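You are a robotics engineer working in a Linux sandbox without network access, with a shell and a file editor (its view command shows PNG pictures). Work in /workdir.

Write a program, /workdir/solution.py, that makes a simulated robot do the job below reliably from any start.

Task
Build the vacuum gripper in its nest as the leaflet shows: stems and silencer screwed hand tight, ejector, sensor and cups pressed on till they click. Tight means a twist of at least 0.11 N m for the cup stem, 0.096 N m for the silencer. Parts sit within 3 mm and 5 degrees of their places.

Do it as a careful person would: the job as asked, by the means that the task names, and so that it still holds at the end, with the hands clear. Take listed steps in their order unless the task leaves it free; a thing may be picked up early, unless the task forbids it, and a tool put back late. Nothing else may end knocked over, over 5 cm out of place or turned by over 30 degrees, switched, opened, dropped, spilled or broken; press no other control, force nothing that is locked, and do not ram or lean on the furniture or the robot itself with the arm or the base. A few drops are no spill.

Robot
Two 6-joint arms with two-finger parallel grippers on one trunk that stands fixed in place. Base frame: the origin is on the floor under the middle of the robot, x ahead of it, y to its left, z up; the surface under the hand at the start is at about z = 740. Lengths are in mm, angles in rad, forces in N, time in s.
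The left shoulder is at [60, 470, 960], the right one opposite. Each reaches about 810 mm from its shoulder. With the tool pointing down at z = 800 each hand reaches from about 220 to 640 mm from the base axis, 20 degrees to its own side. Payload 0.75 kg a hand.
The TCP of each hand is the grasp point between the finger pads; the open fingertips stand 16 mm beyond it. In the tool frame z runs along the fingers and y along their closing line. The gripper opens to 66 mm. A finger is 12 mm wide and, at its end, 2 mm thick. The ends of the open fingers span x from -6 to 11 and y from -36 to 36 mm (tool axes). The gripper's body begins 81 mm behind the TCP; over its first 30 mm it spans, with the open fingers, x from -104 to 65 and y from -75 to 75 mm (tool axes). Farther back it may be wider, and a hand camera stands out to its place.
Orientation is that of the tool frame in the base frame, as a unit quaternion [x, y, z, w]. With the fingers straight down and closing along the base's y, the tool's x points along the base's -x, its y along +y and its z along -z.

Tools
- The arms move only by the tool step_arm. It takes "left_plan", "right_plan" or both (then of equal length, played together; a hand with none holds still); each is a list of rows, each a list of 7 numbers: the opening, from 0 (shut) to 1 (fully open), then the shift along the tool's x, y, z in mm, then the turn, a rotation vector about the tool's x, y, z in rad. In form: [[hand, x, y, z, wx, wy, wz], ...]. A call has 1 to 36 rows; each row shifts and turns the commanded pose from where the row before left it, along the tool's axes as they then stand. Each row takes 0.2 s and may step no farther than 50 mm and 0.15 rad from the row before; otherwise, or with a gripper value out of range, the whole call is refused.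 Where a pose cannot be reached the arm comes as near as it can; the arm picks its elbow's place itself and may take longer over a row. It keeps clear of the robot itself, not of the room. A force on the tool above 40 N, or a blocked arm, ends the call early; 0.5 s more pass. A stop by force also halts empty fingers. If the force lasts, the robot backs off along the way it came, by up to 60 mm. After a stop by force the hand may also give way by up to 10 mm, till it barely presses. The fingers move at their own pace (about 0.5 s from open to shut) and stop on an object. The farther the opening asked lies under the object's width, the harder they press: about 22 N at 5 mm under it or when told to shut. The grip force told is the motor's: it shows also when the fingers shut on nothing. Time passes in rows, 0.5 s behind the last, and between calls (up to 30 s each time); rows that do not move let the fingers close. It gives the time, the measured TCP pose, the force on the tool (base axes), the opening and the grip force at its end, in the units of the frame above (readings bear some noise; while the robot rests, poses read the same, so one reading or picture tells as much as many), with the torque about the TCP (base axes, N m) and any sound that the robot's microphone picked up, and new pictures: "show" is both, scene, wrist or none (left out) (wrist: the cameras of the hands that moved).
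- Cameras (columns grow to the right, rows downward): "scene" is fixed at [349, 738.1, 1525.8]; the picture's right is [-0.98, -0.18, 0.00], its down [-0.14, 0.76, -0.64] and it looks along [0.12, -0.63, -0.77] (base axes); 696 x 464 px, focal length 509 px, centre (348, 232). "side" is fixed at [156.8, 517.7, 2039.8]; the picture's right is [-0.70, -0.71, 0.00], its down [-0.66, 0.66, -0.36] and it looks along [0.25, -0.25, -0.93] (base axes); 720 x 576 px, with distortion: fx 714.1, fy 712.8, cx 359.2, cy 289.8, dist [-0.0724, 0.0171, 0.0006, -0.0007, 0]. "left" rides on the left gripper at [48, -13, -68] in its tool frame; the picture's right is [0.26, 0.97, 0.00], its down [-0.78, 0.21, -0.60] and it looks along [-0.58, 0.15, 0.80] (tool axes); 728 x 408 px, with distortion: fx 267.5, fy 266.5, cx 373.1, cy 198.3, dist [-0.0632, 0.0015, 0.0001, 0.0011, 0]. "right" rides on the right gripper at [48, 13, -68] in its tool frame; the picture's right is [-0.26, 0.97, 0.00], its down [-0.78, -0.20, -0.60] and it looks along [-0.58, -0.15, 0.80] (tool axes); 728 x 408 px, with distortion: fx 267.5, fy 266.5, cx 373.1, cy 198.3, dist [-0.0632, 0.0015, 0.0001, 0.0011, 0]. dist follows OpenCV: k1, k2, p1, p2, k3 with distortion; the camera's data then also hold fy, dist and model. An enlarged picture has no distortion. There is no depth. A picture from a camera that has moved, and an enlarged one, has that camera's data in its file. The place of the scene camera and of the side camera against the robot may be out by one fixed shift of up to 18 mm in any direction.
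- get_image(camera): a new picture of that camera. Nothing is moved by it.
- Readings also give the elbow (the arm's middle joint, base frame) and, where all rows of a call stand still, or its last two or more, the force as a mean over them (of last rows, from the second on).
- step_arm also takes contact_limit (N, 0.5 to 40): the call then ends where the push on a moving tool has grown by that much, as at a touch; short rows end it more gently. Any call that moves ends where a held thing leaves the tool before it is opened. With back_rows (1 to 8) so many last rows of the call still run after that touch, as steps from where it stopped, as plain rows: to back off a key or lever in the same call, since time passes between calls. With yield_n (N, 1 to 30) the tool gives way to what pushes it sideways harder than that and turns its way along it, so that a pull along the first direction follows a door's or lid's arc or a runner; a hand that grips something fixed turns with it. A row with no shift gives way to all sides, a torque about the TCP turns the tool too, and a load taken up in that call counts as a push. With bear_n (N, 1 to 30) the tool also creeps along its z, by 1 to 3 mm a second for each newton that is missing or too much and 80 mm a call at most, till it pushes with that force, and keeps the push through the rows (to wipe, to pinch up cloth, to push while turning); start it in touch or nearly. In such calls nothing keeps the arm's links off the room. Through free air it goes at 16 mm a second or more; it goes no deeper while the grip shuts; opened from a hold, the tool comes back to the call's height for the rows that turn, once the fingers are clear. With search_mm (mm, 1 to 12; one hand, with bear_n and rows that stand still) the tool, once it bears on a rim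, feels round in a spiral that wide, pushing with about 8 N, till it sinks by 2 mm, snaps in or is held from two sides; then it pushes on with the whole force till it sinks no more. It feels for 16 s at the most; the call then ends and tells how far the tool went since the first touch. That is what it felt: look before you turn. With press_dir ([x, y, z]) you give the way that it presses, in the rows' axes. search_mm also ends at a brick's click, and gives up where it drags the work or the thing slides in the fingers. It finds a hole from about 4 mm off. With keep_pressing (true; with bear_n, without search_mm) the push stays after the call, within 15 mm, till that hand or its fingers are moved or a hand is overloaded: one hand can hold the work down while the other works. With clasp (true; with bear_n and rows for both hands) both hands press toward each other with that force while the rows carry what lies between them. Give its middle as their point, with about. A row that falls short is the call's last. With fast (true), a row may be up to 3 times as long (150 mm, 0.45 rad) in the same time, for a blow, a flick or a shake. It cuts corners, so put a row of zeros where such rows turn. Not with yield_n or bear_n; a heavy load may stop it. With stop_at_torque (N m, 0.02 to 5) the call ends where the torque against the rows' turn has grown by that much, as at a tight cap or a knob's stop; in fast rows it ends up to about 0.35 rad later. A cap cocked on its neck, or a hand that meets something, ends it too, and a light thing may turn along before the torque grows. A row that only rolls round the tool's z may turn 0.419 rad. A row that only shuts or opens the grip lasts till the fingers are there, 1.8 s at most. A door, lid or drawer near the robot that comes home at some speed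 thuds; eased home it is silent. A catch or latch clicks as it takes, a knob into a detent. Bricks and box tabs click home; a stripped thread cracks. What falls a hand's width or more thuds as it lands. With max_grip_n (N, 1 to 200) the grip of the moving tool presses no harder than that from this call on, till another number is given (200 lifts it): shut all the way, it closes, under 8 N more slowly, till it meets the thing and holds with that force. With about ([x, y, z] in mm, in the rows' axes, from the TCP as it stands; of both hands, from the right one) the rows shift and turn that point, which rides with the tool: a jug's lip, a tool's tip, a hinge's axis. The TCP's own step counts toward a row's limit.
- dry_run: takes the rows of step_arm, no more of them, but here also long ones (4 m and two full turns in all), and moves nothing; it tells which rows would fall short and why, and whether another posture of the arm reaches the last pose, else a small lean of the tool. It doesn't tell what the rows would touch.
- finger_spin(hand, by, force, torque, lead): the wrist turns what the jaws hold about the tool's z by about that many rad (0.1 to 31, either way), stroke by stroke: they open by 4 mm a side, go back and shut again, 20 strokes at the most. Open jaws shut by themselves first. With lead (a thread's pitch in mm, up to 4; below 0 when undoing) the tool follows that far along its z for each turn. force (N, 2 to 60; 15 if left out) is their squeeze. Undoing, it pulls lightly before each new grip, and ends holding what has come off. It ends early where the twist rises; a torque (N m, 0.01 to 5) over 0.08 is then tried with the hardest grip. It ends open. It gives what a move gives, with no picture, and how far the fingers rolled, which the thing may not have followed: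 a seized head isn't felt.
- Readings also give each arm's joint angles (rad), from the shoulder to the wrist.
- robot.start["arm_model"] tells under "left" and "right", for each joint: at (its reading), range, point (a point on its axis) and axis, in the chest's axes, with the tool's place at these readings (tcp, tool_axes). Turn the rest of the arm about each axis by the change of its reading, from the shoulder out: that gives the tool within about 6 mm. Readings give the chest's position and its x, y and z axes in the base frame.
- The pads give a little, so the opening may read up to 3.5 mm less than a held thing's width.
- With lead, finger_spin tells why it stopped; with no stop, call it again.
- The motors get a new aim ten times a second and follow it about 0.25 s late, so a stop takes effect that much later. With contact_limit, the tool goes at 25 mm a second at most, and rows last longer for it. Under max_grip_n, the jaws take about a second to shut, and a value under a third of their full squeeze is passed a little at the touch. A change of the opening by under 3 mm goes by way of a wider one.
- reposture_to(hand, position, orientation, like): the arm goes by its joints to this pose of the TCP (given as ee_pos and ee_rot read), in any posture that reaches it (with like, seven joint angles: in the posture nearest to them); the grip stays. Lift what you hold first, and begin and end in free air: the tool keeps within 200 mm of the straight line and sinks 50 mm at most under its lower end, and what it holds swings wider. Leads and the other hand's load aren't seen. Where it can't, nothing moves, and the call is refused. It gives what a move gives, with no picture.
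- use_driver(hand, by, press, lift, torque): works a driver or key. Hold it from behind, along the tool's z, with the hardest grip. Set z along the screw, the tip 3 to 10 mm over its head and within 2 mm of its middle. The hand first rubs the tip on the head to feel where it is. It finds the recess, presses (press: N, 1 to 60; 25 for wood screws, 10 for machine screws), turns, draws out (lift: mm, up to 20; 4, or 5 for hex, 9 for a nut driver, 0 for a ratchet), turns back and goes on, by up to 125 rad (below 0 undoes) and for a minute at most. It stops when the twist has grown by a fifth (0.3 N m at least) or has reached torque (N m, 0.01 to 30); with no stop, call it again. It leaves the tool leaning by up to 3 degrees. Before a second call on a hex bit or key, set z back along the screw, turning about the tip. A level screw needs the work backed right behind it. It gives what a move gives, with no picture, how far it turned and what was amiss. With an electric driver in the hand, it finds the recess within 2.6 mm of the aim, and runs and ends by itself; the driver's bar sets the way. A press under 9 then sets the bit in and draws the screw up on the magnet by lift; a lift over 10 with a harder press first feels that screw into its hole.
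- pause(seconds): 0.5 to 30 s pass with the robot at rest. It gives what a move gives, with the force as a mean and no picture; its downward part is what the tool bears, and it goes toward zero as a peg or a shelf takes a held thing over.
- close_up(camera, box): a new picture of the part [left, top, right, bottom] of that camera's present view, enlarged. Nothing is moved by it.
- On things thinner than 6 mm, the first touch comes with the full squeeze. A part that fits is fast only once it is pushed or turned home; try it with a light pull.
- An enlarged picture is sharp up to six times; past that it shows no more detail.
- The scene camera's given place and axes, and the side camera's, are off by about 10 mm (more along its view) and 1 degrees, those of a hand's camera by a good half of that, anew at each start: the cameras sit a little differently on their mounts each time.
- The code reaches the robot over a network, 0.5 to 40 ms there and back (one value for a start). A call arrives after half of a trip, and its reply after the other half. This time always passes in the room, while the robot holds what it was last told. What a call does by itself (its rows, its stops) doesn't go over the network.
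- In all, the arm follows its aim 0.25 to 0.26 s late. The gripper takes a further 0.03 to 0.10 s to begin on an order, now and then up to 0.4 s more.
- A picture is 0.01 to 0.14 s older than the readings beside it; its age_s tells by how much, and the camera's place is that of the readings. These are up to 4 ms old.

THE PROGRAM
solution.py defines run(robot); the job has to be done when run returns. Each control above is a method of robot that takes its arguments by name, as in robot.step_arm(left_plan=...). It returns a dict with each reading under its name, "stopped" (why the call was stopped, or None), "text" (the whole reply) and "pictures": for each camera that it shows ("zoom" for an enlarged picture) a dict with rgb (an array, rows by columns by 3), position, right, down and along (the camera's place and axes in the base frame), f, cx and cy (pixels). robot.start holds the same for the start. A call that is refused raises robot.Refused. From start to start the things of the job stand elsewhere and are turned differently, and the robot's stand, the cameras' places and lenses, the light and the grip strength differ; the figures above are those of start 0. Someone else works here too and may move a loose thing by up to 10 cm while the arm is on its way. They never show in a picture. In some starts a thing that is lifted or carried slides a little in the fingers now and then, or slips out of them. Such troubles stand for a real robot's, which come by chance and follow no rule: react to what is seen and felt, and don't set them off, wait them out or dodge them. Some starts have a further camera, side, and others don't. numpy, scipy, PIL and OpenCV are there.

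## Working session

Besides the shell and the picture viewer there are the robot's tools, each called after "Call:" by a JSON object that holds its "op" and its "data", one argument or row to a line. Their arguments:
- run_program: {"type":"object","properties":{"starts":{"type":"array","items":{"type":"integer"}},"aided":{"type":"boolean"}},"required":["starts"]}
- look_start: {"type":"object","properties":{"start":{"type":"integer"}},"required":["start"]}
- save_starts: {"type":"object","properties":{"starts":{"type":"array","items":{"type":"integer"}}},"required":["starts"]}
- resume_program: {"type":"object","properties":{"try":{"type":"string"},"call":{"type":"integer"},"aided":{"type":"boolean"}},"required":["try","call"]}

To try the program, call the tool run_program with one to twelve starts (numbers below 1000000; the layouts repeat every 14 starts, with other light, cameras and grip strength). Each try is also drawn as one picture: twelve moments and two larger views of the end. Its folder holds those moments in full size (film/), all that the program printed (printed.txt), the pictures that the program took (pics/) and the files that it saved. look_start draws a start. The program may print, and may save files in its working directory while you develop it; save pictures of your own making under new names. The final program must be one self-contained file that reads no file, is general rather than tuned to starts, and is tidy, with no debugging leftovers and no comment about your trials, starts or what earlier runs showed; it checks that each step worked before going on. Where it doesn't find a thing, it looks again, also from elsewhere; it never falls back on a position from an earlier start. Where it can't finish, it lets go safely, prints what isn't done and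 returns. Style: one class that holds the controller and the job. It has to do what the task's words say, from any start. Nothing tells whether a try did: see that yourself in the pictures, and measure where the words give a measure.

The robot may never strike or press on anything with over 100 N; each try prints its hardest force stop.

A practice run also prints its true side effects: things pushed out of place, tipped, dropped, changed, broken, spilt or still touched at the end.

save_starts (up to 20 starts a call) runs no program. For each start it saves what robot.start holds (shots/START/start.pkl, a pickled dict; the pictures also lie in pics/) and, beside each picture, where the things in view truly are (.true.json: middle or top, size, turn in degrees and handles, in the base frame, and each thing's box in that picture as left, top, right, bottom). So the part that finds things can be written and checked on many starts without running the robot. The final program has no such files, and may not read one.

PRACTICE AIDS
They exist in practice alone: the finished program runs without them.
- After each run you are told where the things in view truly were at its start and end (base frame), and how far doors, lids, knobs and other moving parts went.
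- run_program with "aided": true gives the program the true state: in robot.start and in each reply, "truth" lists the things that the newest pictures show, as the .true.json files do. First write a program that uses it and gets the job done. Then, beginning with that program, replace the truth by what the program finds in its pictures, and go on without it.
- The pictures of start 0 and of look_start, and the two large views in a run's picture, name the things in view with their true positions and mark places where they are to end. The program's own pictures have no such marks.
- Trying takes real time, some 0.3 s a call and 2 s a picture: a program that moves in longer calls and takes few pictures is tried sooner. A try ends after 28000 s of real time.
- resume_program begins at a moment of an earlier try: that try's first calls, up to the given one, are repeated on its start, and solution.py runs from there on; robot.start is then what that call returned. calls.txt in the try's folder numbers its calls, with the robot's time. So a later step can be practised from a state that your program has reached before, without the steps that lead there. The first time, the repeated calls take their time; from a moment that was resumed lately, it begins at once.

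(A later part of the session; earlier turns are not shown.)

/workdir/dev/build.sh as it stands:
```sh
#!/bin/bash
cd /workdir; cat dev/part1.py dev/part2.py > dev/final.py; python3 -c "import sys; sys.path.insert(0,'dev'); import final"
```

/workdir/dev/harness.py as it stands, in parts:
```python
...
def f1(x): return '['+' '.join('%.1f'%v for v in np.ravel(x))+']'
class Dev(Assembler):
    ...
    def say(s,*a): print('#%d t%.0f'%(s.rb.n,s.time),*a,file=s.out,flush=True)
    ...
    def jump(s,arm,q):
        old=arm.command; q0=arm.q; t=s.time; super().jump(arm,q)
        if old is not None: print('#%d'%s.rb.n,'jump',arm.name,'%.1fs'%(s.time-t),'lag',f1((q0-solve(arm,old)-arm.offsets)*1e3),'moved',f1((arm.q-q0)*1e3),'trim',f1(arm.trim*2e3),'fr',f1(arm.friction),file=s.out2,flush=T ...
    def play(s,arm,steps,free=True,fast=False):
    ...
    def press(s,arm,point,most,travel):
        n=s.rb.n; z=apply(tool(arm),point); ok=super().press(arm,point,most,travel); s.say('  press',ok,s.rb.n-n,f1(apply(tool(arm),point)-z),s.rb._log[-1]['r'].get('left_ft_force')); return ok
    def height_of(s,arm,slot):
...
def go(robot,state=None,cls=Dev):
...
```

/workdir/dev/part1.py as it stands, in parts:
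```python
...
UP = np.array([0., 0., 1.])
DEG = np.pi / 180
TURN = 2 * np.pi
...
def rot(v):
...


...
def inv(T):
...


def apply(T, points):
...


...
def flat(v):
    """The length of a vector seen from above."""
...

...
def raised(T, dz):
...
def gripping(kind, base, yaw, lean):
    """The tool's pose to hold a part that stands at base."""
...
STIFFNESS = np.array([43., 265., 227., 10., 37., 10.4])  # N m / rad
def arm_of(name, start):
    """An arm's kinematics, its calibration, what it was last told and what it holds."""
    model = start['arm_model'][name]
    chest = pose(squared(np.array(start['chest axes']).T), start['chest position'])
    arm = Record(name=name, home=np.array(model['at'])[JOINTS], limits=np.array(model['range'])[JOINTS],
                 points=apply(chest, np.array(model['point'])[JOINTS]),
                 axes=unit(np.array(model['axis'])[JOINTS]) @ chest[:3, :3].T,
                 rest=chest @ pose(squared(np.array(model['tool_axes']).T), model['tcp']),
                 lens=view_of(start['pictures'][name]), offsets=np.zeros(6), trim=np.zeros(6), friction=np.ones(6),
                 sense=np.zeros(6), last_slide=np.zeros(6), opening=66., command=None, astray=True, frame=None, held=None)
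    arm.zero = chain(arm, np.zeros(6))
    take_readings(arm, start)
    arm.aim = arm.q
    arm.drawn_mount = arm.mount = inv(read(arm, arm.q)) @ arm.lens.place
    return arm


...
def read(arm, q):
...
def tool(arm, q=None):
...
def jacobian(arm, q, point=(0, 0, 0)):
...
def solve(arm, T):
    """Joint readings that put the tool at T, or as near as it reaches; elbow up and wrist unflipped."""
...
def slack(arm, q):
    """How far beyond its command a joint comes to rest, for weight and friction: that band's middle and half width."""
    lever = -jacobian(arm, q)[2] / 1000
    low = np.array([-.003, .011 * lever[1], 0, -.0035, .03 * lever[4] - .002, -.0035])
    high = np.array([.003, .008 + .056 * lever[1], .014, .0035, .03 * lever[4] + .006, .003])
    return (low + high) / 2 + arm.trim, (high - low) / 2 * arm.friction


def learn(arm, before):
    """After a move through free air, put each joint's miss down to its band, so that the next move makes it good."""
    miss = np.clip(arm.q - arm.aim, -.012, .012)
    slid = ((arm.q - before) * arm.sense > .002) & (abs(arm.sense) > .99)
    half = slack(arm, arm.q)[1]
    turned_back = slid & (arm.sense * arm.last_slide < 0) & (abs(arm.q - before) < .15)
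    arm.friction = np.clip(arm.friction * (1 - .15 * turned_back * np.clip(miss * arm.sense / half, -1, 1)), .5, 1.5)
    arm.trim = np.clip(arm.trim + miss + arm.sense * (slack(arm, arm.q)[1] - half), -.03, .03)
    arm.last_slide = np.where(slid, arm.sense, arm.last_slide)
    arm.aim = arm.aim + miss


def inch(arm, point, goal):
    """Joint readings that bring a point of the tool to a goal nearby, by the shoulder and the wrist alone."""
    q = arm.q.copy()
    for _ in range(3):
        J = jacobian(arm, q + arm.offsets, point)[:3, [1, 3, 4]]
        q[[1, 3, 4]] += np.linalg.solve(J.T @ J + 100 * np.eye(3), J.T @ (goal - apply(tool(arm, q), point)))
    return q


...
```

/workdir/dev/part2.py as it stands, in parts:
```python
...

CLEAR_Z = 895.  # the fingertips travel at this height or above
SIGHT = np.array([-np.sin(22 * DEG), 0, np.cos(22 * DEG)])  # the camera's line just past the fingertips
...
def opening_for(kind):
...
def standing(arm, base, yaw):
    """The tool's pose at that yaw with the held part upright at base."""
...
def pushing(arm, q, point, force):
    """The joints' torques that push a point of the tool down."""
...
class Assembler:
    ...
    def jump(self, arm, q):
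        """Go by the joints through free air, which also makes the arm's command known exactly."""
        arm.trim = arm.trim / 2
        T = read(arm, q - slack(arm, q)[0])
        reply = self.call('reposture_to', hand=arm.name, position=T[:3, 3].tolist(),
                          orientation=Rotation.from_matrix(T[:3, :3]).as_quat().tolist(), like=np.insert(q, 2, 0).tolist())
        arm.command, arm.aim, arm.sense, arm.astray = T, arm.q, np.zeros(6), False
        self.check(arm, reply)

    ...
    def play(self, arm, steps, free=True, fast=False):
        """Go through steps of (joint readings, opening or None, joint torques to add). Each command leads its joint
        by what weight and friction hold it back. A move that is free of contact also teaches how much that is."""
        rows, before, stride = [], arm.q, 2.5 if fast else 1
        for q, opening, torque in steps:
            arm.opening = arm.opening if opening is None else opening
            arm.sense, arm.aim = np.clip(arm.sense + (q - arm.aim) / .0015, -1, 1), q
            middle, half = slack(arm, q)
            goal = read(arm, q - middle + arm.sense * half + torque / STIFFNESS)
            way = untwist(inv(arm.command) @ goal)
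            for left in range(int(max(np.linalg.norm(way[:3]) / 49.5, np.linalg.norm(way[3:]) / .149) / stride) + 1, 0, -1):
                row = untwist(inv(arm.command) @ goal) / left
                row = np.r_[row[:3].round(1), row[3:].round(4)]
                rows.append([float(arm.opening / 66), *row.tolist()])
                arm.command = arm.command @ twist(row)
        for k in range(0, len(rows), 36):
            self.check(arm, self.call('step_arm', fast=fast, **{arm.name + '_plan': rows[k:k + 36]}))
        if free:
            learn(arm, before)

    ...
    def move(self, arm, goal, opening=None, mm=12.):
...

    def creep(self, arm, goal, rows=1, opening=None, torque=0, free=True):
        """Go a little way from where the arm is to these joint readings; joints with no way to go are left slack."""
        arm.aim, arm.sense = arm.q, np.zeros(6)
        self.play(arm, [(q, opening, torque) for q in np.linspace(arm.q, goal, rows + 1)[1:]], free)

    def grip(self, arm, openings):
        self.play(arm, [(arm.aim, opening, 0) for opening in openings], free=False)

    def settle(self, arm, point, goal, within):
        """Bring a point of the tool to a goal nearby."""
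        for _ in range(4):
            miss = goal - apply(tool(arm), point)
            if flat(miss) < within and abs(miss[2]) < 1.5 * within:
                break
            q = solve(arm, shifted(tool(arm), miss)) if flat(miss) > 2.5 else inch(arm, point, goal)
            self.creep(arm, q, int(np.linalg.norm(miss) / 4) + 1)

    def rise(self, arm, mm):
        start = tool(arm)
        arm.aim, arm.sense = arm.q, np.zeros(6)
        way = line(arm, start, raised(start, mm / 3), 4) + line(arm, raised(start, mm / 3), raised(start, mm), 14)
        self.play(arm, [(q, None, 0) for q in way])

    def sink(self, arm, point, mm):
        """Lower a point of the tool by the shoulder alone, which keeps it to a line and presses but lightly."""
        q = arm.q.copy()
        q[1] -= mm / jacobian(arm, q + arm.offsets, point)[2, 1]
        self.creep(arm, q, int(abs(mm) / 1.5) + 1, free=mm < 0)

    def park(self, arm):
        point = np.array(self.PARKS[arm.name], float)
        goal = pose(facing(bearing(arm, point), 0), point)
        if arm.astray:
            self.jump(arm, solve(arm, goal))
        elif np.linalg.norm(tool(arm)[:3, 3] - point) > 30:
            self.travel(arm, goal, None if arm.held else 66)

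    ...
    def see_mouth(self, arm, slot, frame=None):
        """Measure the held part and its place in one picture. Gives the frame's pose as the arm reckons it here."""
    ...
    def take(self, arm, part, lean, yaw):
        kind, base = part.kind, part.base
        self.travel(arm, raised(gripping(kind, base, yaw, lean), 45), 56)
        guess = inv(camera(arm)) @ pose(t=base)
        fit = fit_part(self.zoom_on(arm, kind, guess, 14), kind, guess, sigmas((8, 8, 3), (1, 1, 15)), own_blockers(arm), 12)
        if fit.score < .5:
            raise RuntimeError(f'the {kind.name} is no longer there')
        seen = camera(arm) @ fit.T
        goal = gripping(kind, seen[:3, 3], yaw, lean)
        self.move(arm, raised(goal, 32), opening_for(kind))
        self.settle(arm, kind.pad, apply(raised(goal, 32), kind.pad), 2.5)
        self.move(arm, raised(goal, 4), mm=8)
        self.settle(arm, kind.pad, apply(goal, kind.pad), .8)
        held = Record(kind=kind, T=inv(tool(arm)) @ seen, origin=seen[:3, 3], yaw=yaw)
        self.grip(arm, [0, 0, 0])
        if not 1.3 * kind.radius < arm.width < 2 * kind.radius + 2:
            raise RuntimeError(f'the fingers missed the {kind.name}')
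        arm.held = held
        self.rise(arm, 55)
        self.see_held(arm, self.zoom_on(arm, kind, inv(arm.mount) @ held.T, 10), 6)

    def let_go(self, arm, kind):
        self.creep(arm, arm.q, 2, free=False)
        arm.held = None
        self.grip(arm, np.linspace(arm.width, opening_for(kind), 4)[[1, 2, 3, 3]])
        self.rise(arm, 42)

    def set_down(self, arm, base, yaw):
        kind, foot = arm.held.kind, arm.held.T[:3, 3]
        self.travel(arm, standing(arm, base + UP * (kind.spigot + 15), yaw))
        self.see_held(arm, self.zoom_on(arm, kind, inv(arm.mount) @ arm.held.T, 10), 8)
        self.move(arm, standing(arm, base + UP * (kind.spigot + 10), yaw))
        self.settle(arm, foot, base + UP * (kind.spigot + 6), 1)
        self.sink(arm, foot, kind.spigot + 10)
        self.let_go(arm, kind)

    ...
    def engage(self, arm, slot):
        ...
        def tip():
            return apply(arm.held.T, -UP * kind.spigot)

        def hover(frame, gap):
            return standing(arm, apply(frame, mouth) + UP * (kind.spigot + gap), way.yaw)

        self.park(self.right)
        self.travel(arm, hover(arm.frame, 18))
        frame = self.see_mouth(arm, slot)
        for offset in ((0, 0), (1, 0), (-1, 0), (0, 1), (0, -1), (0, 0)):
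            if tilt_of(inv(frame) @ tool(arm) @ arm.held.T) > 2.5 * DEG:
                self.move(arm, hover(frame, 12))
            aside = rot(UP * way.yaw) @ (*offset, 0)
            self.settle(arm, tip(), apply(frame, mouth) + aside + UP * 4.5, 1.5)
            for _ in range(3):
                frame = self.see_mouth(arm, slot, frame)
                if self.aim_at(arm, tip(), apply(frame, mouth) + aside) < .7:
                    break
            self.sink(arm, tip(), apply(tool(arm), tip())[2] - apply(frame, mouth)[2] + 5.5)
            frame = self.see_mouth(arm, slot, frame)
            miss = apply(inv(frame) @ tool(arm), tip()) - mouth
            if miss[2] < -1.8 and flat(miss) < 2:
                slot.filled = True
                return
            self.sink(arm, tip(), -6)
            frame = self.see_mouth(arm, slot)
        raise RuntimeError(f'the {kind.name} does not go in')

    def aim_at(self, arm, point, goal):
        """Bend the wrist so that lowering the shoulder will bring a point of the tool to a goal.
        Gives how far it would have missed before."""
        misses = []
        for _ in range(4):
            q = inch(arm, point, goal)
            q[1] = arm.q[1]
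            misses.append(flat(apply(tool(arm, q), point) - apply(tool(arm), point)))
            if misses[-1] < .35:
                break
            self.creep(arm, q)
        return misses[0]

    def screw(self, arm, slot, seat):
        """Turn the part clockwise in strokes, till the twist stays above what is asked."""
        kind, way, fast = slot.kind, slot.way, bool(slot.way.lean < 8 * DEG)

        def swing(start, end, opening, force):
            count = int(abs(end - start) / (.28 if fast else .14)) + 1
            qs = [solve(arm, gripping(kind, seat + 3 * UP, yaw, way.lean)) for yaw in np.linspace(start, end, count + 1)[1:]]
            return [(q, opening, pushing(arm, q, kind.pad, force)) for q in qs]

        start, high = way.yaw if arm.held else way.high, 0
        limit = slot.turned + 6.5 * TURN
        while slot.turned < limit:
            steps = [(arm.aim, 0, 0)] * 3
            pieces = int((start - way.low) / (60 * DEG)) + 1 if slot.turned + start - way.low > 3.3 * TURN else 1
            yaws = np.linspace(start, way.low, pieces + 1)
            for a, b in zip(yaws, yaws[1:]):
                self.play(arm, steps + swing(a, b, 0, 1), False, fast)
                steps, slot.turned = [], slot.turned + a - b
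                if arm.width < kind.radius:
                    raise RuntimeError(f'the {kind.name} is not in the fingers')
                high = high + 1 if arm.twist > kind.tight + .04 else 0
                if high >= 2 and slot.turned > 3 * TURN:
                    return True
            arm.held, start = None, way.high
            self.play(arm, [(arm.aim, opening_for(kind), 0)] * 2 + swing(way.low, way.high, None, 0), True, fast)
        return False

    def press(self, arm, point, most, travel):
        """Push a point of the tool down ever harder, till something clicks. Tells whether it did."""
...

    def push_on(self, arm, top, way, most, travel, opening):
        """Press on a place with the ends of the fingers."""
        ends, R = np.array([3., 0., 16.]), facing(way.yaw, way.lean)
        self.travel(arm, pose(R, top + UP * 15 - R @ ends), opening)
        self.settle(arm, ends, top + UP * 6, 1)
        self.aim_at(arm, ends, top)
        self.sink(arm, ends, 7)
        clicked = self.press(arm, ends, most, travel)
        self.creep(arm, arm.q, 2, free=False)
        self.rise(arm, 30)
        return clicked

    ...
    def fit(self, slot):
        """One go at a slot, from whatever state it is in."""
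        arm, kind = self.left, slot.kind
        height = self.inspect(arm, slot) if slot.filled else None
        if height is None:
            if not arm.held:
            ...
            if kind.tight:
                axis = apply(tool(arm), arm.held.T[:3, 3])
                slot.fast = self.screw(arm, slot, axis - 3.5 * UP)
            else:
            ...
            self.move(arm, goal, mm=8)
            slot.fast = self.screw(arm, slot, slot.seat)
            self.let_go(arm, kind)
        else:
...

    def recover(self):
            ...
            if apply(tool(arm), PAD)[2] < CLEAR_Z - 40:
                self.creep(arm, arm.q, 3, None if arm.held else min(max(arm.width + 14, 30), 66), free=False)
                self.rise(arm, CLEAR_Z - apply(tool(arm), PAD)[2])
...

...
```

```bash
cd /workdir; python3 - <<'EOF'
import re
def sub(s,a,b):
    assert s.count(a)==1,(s.count(a),a); return s.replace(a,b)
def between(s,a,b,new):
    i=s.index(a); j=s.index(b,i); return s[:i]+new+s[j:]
p=open('dev/part1.py').read()
p=sub(p,"trim=np.zeros(6), friction=np.ones(6),\n                 sense=np.zeros(6), last_slide=np.zeros(6), opening","trim=np.zeros(6),\n                 sense=np.zeros(6), opening")
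p=sub(p,"(high - low) / 2 * arm.friction","(high - low) / 2")
p=between(p,"def learn(arm, before):","def inch(","")
open('dev/part1.py','w').write(p)
s=open('dev/part2.py').read()
s=sub(s,"        arm.trim = arm.trim / 2\n","")
s=sub(s,"""        rows, before, stride = [], arm.q, 2.5 if fast else 1
""","""        rows, stride = [], 2.5 if fast else 1
""")
s=sub(s,"""            arm.sense, arm.aim = np.clip(arm.sense + (q - arm.aim) / .0015, -1, 1), q
""","""            arm.sense = np.clip(arm.sense + (q - arm.aim) / .0015, -1, 1) * (abs(q - arm.aim) < COASTING)
            arm.aim = q
""")
s=sub(s,"""            learn(arm, before)
""","""            arm.trim = arm.trim + .2 * np.clip(arm.q - arm.aim, -.008, .008) * (abs(arm.sense) == 1)
""")
s=sub(s,"CLEAR_Z = 895.","COASTING = np.array([.03, 1, 1, 1, 1, 1])  # steps beyond which a joint swings on and friction does not hold it back\nCLEAR_Z = 895.")
s=between(s,"    def creep(self","    def grip(self",'''    def creep(self, arm, goal, rows=1, opening=None, torque=0):
        """Go a little way from where the arm is to these joint readings; joints with no way to go are left slack."""
        arm.aim, arm.sense = arm.q, arm.sense.clip(-.6, .6) * (0, 1, 0, 0, 0, 0)
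        self.play(arm, [(q, opening, torque) for q in np.linspace(arm.q, goal, rows + 1)[1:]], free=False)

''')
s=between(s,"    def settle(self","    def rise(self",'''    def guide(self, arm, point, goal, within):
        """Bring a point of the tool down to a goal nearby: the wrist sets it on its way, then the shoulder lowers it."""
        lag = np.zeros(6)
        for _ in range(14):
            way = inch(arm, point, goal) - arm.q
            mm = way * np.linalg.norm(jacobian(arm, arm.q + arm.offsets, point)[:3], axis=0)
            if flat(mm[3:]) > within:
                way[1] *= max(0, 1 - 2.5 / (abs(mm[1]) + 1e-6))
                way[3:] *= abs(mm[3:]) > within / 2
            elif abs(mm[1]) > within + .5:
                way[3:] = 0
            else:
                break
            q = arm.q + way
            self.creep(arm, q, int(abs(way[1]) / .004) + 1, torque=lag * STIFFNESS * (way != 0))
            lag = np.clip(lag + .5 * (q - arm.q) * (way != 0), -.006, .006)

    def press(self, arm, point, most, travel):
        """Push a point of the tool down, the harder the less it goes, till it has gone that far or something clicks.
        Tells whether it clicked."""
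        start, force = apply(tool(arm), point), 0
        for _ in range(16):
            now = apply(tool(arm), point)
            if 'snap' in self.heard or start[2] - now[2] > travel or force > most:
                break
            q = inch(arm, point, now - 1.8 * UP)
            self.creep(arm, q, 2, torque=pushing(arm, q, point, force))
            force += most / 4.5 * np.clip(1 - (now - apply(tool(arm), point))[2] / 2.5, 0, 1)
        return 'snap' in self.heard

''')
s=between(s,"    def sink(self","    def park(self","")
s=sub(s,"self.settle(arm, kind.pad, apply(raised(goal, 32), kind.pad), 2.5)","self.guide(arm, kind.pad, apply(raised(goal, 32), kind.pad), 2.5)")
s=sub(s,"self.settle(arm, kind.pad, apply(goal, kind.pad), .8)","self.guide(arm, kind.pad, apply(goal, kind.pad), .8)")
s=sub(s,"""        self.creep(arm, arm.q, 2, free=False)
        arm.held = None""","""        self.creep(arm, arm.q, 2)
        arm.held = None""")
s=sub(s,"""        self.settle(arm, foot, base + UP * (kind.spigot + 6), 1)
        self.sink(arm, foot, kind.spigot + 10)
""","""        self.guide(arm, foot, base + UP * (kind.spigot + 3), 1)
        self.press(arm, foot, 1.5, kind.spigot + 7)
""")
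s=between(s,"        for offset in ((0, 0), (1, 0)","    def screw(self",'''        for offset in ((0, 0), (0, 0), (.8, 0), (-.8, 0), (0, .8), (0, -.8)):
            aside = rot(UP * way.yaw) @ (*offset, 0)
            self.move(arm, hover(frame, 7), mm=4)
            self.guide(arm, tip(), apply(frame, mouth) + aside + 4 * UP, 1)
            frame = self.see_mouth(arm, slot, frame)
            self.guide(arm, tip(), apply(frame, mouth) + aside + .3 * UP, .4)
            self.press(arm, tip(), 3, 3)
            frame = self.see_mouth(arm, slot, frame)
            miss = apply(inv(frame) @ tool(arm), tip()) - mouth
            if miss[2] < -1.8 and flat(miss) < 2:
                slot.filled = True
                return
            self.rise(arm, 9)
            frame = self.see_mouth(arm, slot)
        raise RuntimeError(f'the {kind.name} does not go in')

''')
s=between(s,"    def screw(self","    def push_on(self",'''    def screw(self, arm, slot, seat):
        """Turn the part clockwise in strokes, till the twist has twice been above what is asked. Tells whether it has."""
        kind, way, fast = slot.kind, slot.way, bool(slot.way.lean < 8 * DEG)

        def swing(start, end, opening, force):
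            yaws = np.linspace(start, end, int(abs(end - start) / (.28 if fast else .14)) + 2)[1:]
            base = seat + UP * np.clip(4 - slot.turned / TURN, 1, 4)
            qs = [solve(arm, standing(arm, base, yaw) if arm.held else gripping(kind, base, yaw, way.lean)) for yaw in yaws]
            return [(q, opening, pushing(arm, q, kind.pad, force)) for q in qs]

        start, twists, limit = way.yaw if arm.held else way.high, [], slot.turned + 6 * TURN
        while slot.turned < limit:
            steps = [(arm.aim, 0, 0)] * 3
            pieces = int((start - way.low) / (60 * DEG)) + 1 if slot.turned + start - way.low > 3.3 * TURN else 1
            yaws = np.linspace(start, way.low, pieces + 1)
            for a, b in zip(yaws, yaws[1:]):
                self.play(arm, steps + swing(a, b, 0, 1), False, fast)
                steps, slot.turned = [], slot.turned + a - b
                if arm.width < kind.radius:
                    raise RuntimeError(f'the {kind.name} is not in the fingers')
                twists.append(arm.twist if slot.turned > 3.3 * TURN else 0)
                if (np.array(twists[-4:]) > kind.tight + .045).sum() >= 2:
                    return True
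            arm.held, start = None, way.high
            self.play(arm, [(arm.aim, opening_for(kind), 0)] * 2 + swing(way.low, way.high, None, 0), True, fast)
        return False

''')
s=sub(s,"""        self.settle(arm, ends, top + UP * 6, 1)
        self.aim_at(arm, ends, top)
        self.sink(arm, ends, 7)
""","""        self.guide(arm, ends, top + UP, .6)
""")
s=sub(s,"""        self.creep(arm, arm.q, 2, free=False)
        self.rise(arm, 30)""","""        self.creep(arm, arm.q, 2)
        self.rise(arm, 30)""")
s=sub(s,"""                axis = apply(tool(arm), arm.held.T[:3, 3])
                slot.fast = self.screw(arm, slot, axis - 3.5 * UP)""","""                slot.fast = self.screw(arm, slot, slot.seat)""")
s=sub(s,"""                slot.filled = True
                return
""","""                slot.filled, slot.seat = True, apply(frame, slot.at)
                return
""")
s=sub(s,"min(max(arm.width + 14, 30), 66), free=False)","min(max(arm.width + 14, 30), 66))")
open('dev/part2.py','w').write(s)
h=open('dev/harness.py').read()
h=sub(h,"'trim',f1(arm.trim*2e3),'fr',f1(arm.friction),","'trim',f1(arm.trim*1e3),")
h=between(h,"    def aim_at(s","    def screw(s","""    def guide(s,arm,point,goal,within):
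        n=s.rb.n; m0=apply(tool(arm),point)-goal; super().guide(arm,point,goal,within)
        if within<.9: s.say('  guide',f1(m0),'->',f1(apply(tool(arm),point)-goal),'in',s.rb.n-n)
""")
h=sub(h,"s.say('  press',ok,","s.say('  press',most,ok,")
open('dev/harness.py','w').write(h)
EOF
dev/build.sh; grep -n "settle\|aim_at\|sink\|learn" dev/final.py; cat > solution.py <<'EOF'
import sys; sys.path.insert(0,'/workdir/dev')
import harness
def run(robot): harness.go(robot)
EOF
ls runs/025_start0/cp* runs/026_start0/cp*; grep CHECK runs/025_start0/dev.txt
```

```text
runs/025_start0/cp163.pkl
runs/025_start0/cp176.pkl
runs/025_start0/cp202.pkl
runs/025_start0/cp215.pkl
runs/025_start0/cp23.pkl
runs/025_start0/cp286.pkl
runs/025_start0/cp301.pkl
runs/025_start0/cp358.pkl
runs/025_start0/cp377.pkl
runs/025_start0/cp38.pkl
runs/025_start0/cp459.pkl
runs/025_start0/cp475.pkl
runs/025_start0/cp554.pkl
runs/025_start0/cp599.pkl
runs/025_start0/cp623.pkl
runs/025_start0/cp649.pkl
runs/025_start0/cp804.pkl
runs/025_start0/cp85.pkl
runs/025_start0/cp883.pkl
runs/025_start0/cp99.pkl
runs/026_start0/cp101.pkl
runs/026_start0/cp114.pkl
runs/026_start0/cp150.pkl
runs/026_start0/cp166.pkl
runs/026_start0/cp217.pkl
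runs/026_start0/cp230.pkl
runs/026_start0/cp326.pkl
runs/026_start0/cp34.pkl
runs/026_start0/cp49.pkl
#23 t32 CHECKPOINT silencer [0. 0.] real 38
#38 t49 CHECKPOINT held real 58
#85 t172 CHECKPOINT ejector [ 0. 43.] real 231
#99 t186 CHECKPOINT held real 251
#163 t252 CHECKPOINT sensor [  0. -43.] real 362
#176 t266 CHECKPOINT held real 376
#202 t295 CHECKPOINT stem [ 49. -78.] real 411
#215 t310 CHECKPOINT held real 427
#286 t473 CHECKPOINT stem [-49. -78.] real 612
#301 t491 CHECKPOINT held real 632
#358 t630 CHECKPOINT stem [49. 78.] real 831
#377 t651 CHECKPOINT held real 862
#459 t806 CHECKPOINT stem [-49.  78.] real 1123
#475 t823 CHECKPOINT held real 1147
#554 t976 CHECKPOINT cup [ 49. -78.] real 1379
#599 t1032 CHECKPOINT cup [ 49. -78.] real 1454
#623 t1059 CHECKPOINT held real 1484
#649 t1083 CHECKPOINT cup [ 49. -78.] real 1525
#649 t1083 CHECKPOINT held real 1525
#804 t1214 CHECKPOINT cup [ 49. -78.] real 1798
#804 t1214 CHECKPOINT held real 1798
#883 t1277 CHECKPOINT cup [ 49. -78.] real 1943
#883 t1277 CHECKPOINT held real 1943
```

Call:
{"op": "run_program", "data": {
  "starts": [1],
  "aided": true
}}

```text
start 1: the program ran to its end; ended at 1520 s after 1200 calls; force stops 0; side effects: none; picture: runs/030_start1/film.png
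truly, at the start (base frame, mm): silencer middle [630.0, 419.0, 770.0], turned -104.0 degrees; ejector cartridge middle [643.0, 472.0, 764.0], turned -104.0 degrees; vacuum sensor middle [617.0, 367.0, 766.0], turned -104.0 degrees; cup stem middle [455.0, 468.0, 771.0], turned -82.0 degrees; cup stem middle [462.0, 421.0, 771.0], turned -82.0 degrees; cup stem middle [468.0, 373.0, 771.0], turned -82.0 degrees; cup stem middle [475.0, 326.0, 771.0], turned -82.0 degrees; suction cup middle [596.0, -34.0, 773.0], turned -107.0 degrees; suction cup middle [576.0, -97.0, 773.0], turned -107.0 degrees; suction cup middle [557.0, -160.0, 773.0], turned -107.0 degrees; suction cup middle [537.0, -223.0, 773.0], turned -107.0 degrees; stem holder middle [465.0, 397.0, 749.0], turned -82.0 degrees; cup holder middle [566.0, -128.0, 752.0], turned -107.0 degrees; gripper frame middle [524.0, 150.0, 771.0], turned -90.0 degrees; fittings holder middle [630.0, 419.0, 749.0], turned -104.0 degrees; leaflet middle [753.0, 99.0, 873.0], turned -87.0 degrees
truly, at the end (base frame, mm): silencer middle [524.0, 150.0, 806.0], turned 170.0 degrees; ejector cartridge middle [525.0, 193.0, 800.0], turned 105.0 degrees; vacuum sensor middle [524.0, 107.0, 802.0], turned -163.0 degrees; cup stem middle [476.0, 229.0, 807.0], turned -110.0 degrees; cup stem middle [574.0, 227.0, 807.0], turned -56.0 degrees; cup stem middle [572.0, 71.0, 807.0], turned -30.0 degrees; cup stem middle [474.0, 73.0, 807.0], turned -110.0 degrees; suction cup middle [435.0, 40.0, 755.0], turned -68.0 degrees; suction cup middle [574.0, 227.0, 833.0], turned -59.0 degrees; suction cup middle [572.0, 71.0, 833.0], turned -77.0 degrees; suction cup middle [474.0, 73.0, 833.0], turned -68.0 degrees; stem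 holder middle [465.0, 397.0, 749.0], turned -82.0 degrees; cup holder middle [566.0, -129.0, 752.0], turned -107.0 degrees; gripper frame middle [524.0, 150.0, 771.0], turned -91.0 degrees; fittings holder middle [630.0, 420.0, 749.0], turned -103.0 degrees
Trouble: the left arm stopped: stopped in row 4 (left hand): the held thing left the tool; the commanded pose is now the measured one
Trouble: the stem is not in the fingers
Trouble: the left arm stopped: stopped in row 4 (left hand): the held thing left the tool; the commanded pose is now the measured one
Trouble: the left arm stopped: stopped in row 4 (left hand): the held thing left the tool; the commanded pose is now the measured one
Trouble: the cup is no longer there
Trouble: no cup is found within reach
Trouble: no cup is found within reach
Trouble: no cup is found within reach
Trouble: no cup is found within reach
Not fitted: cup
calls 1200 sim 1520 real 2647
```

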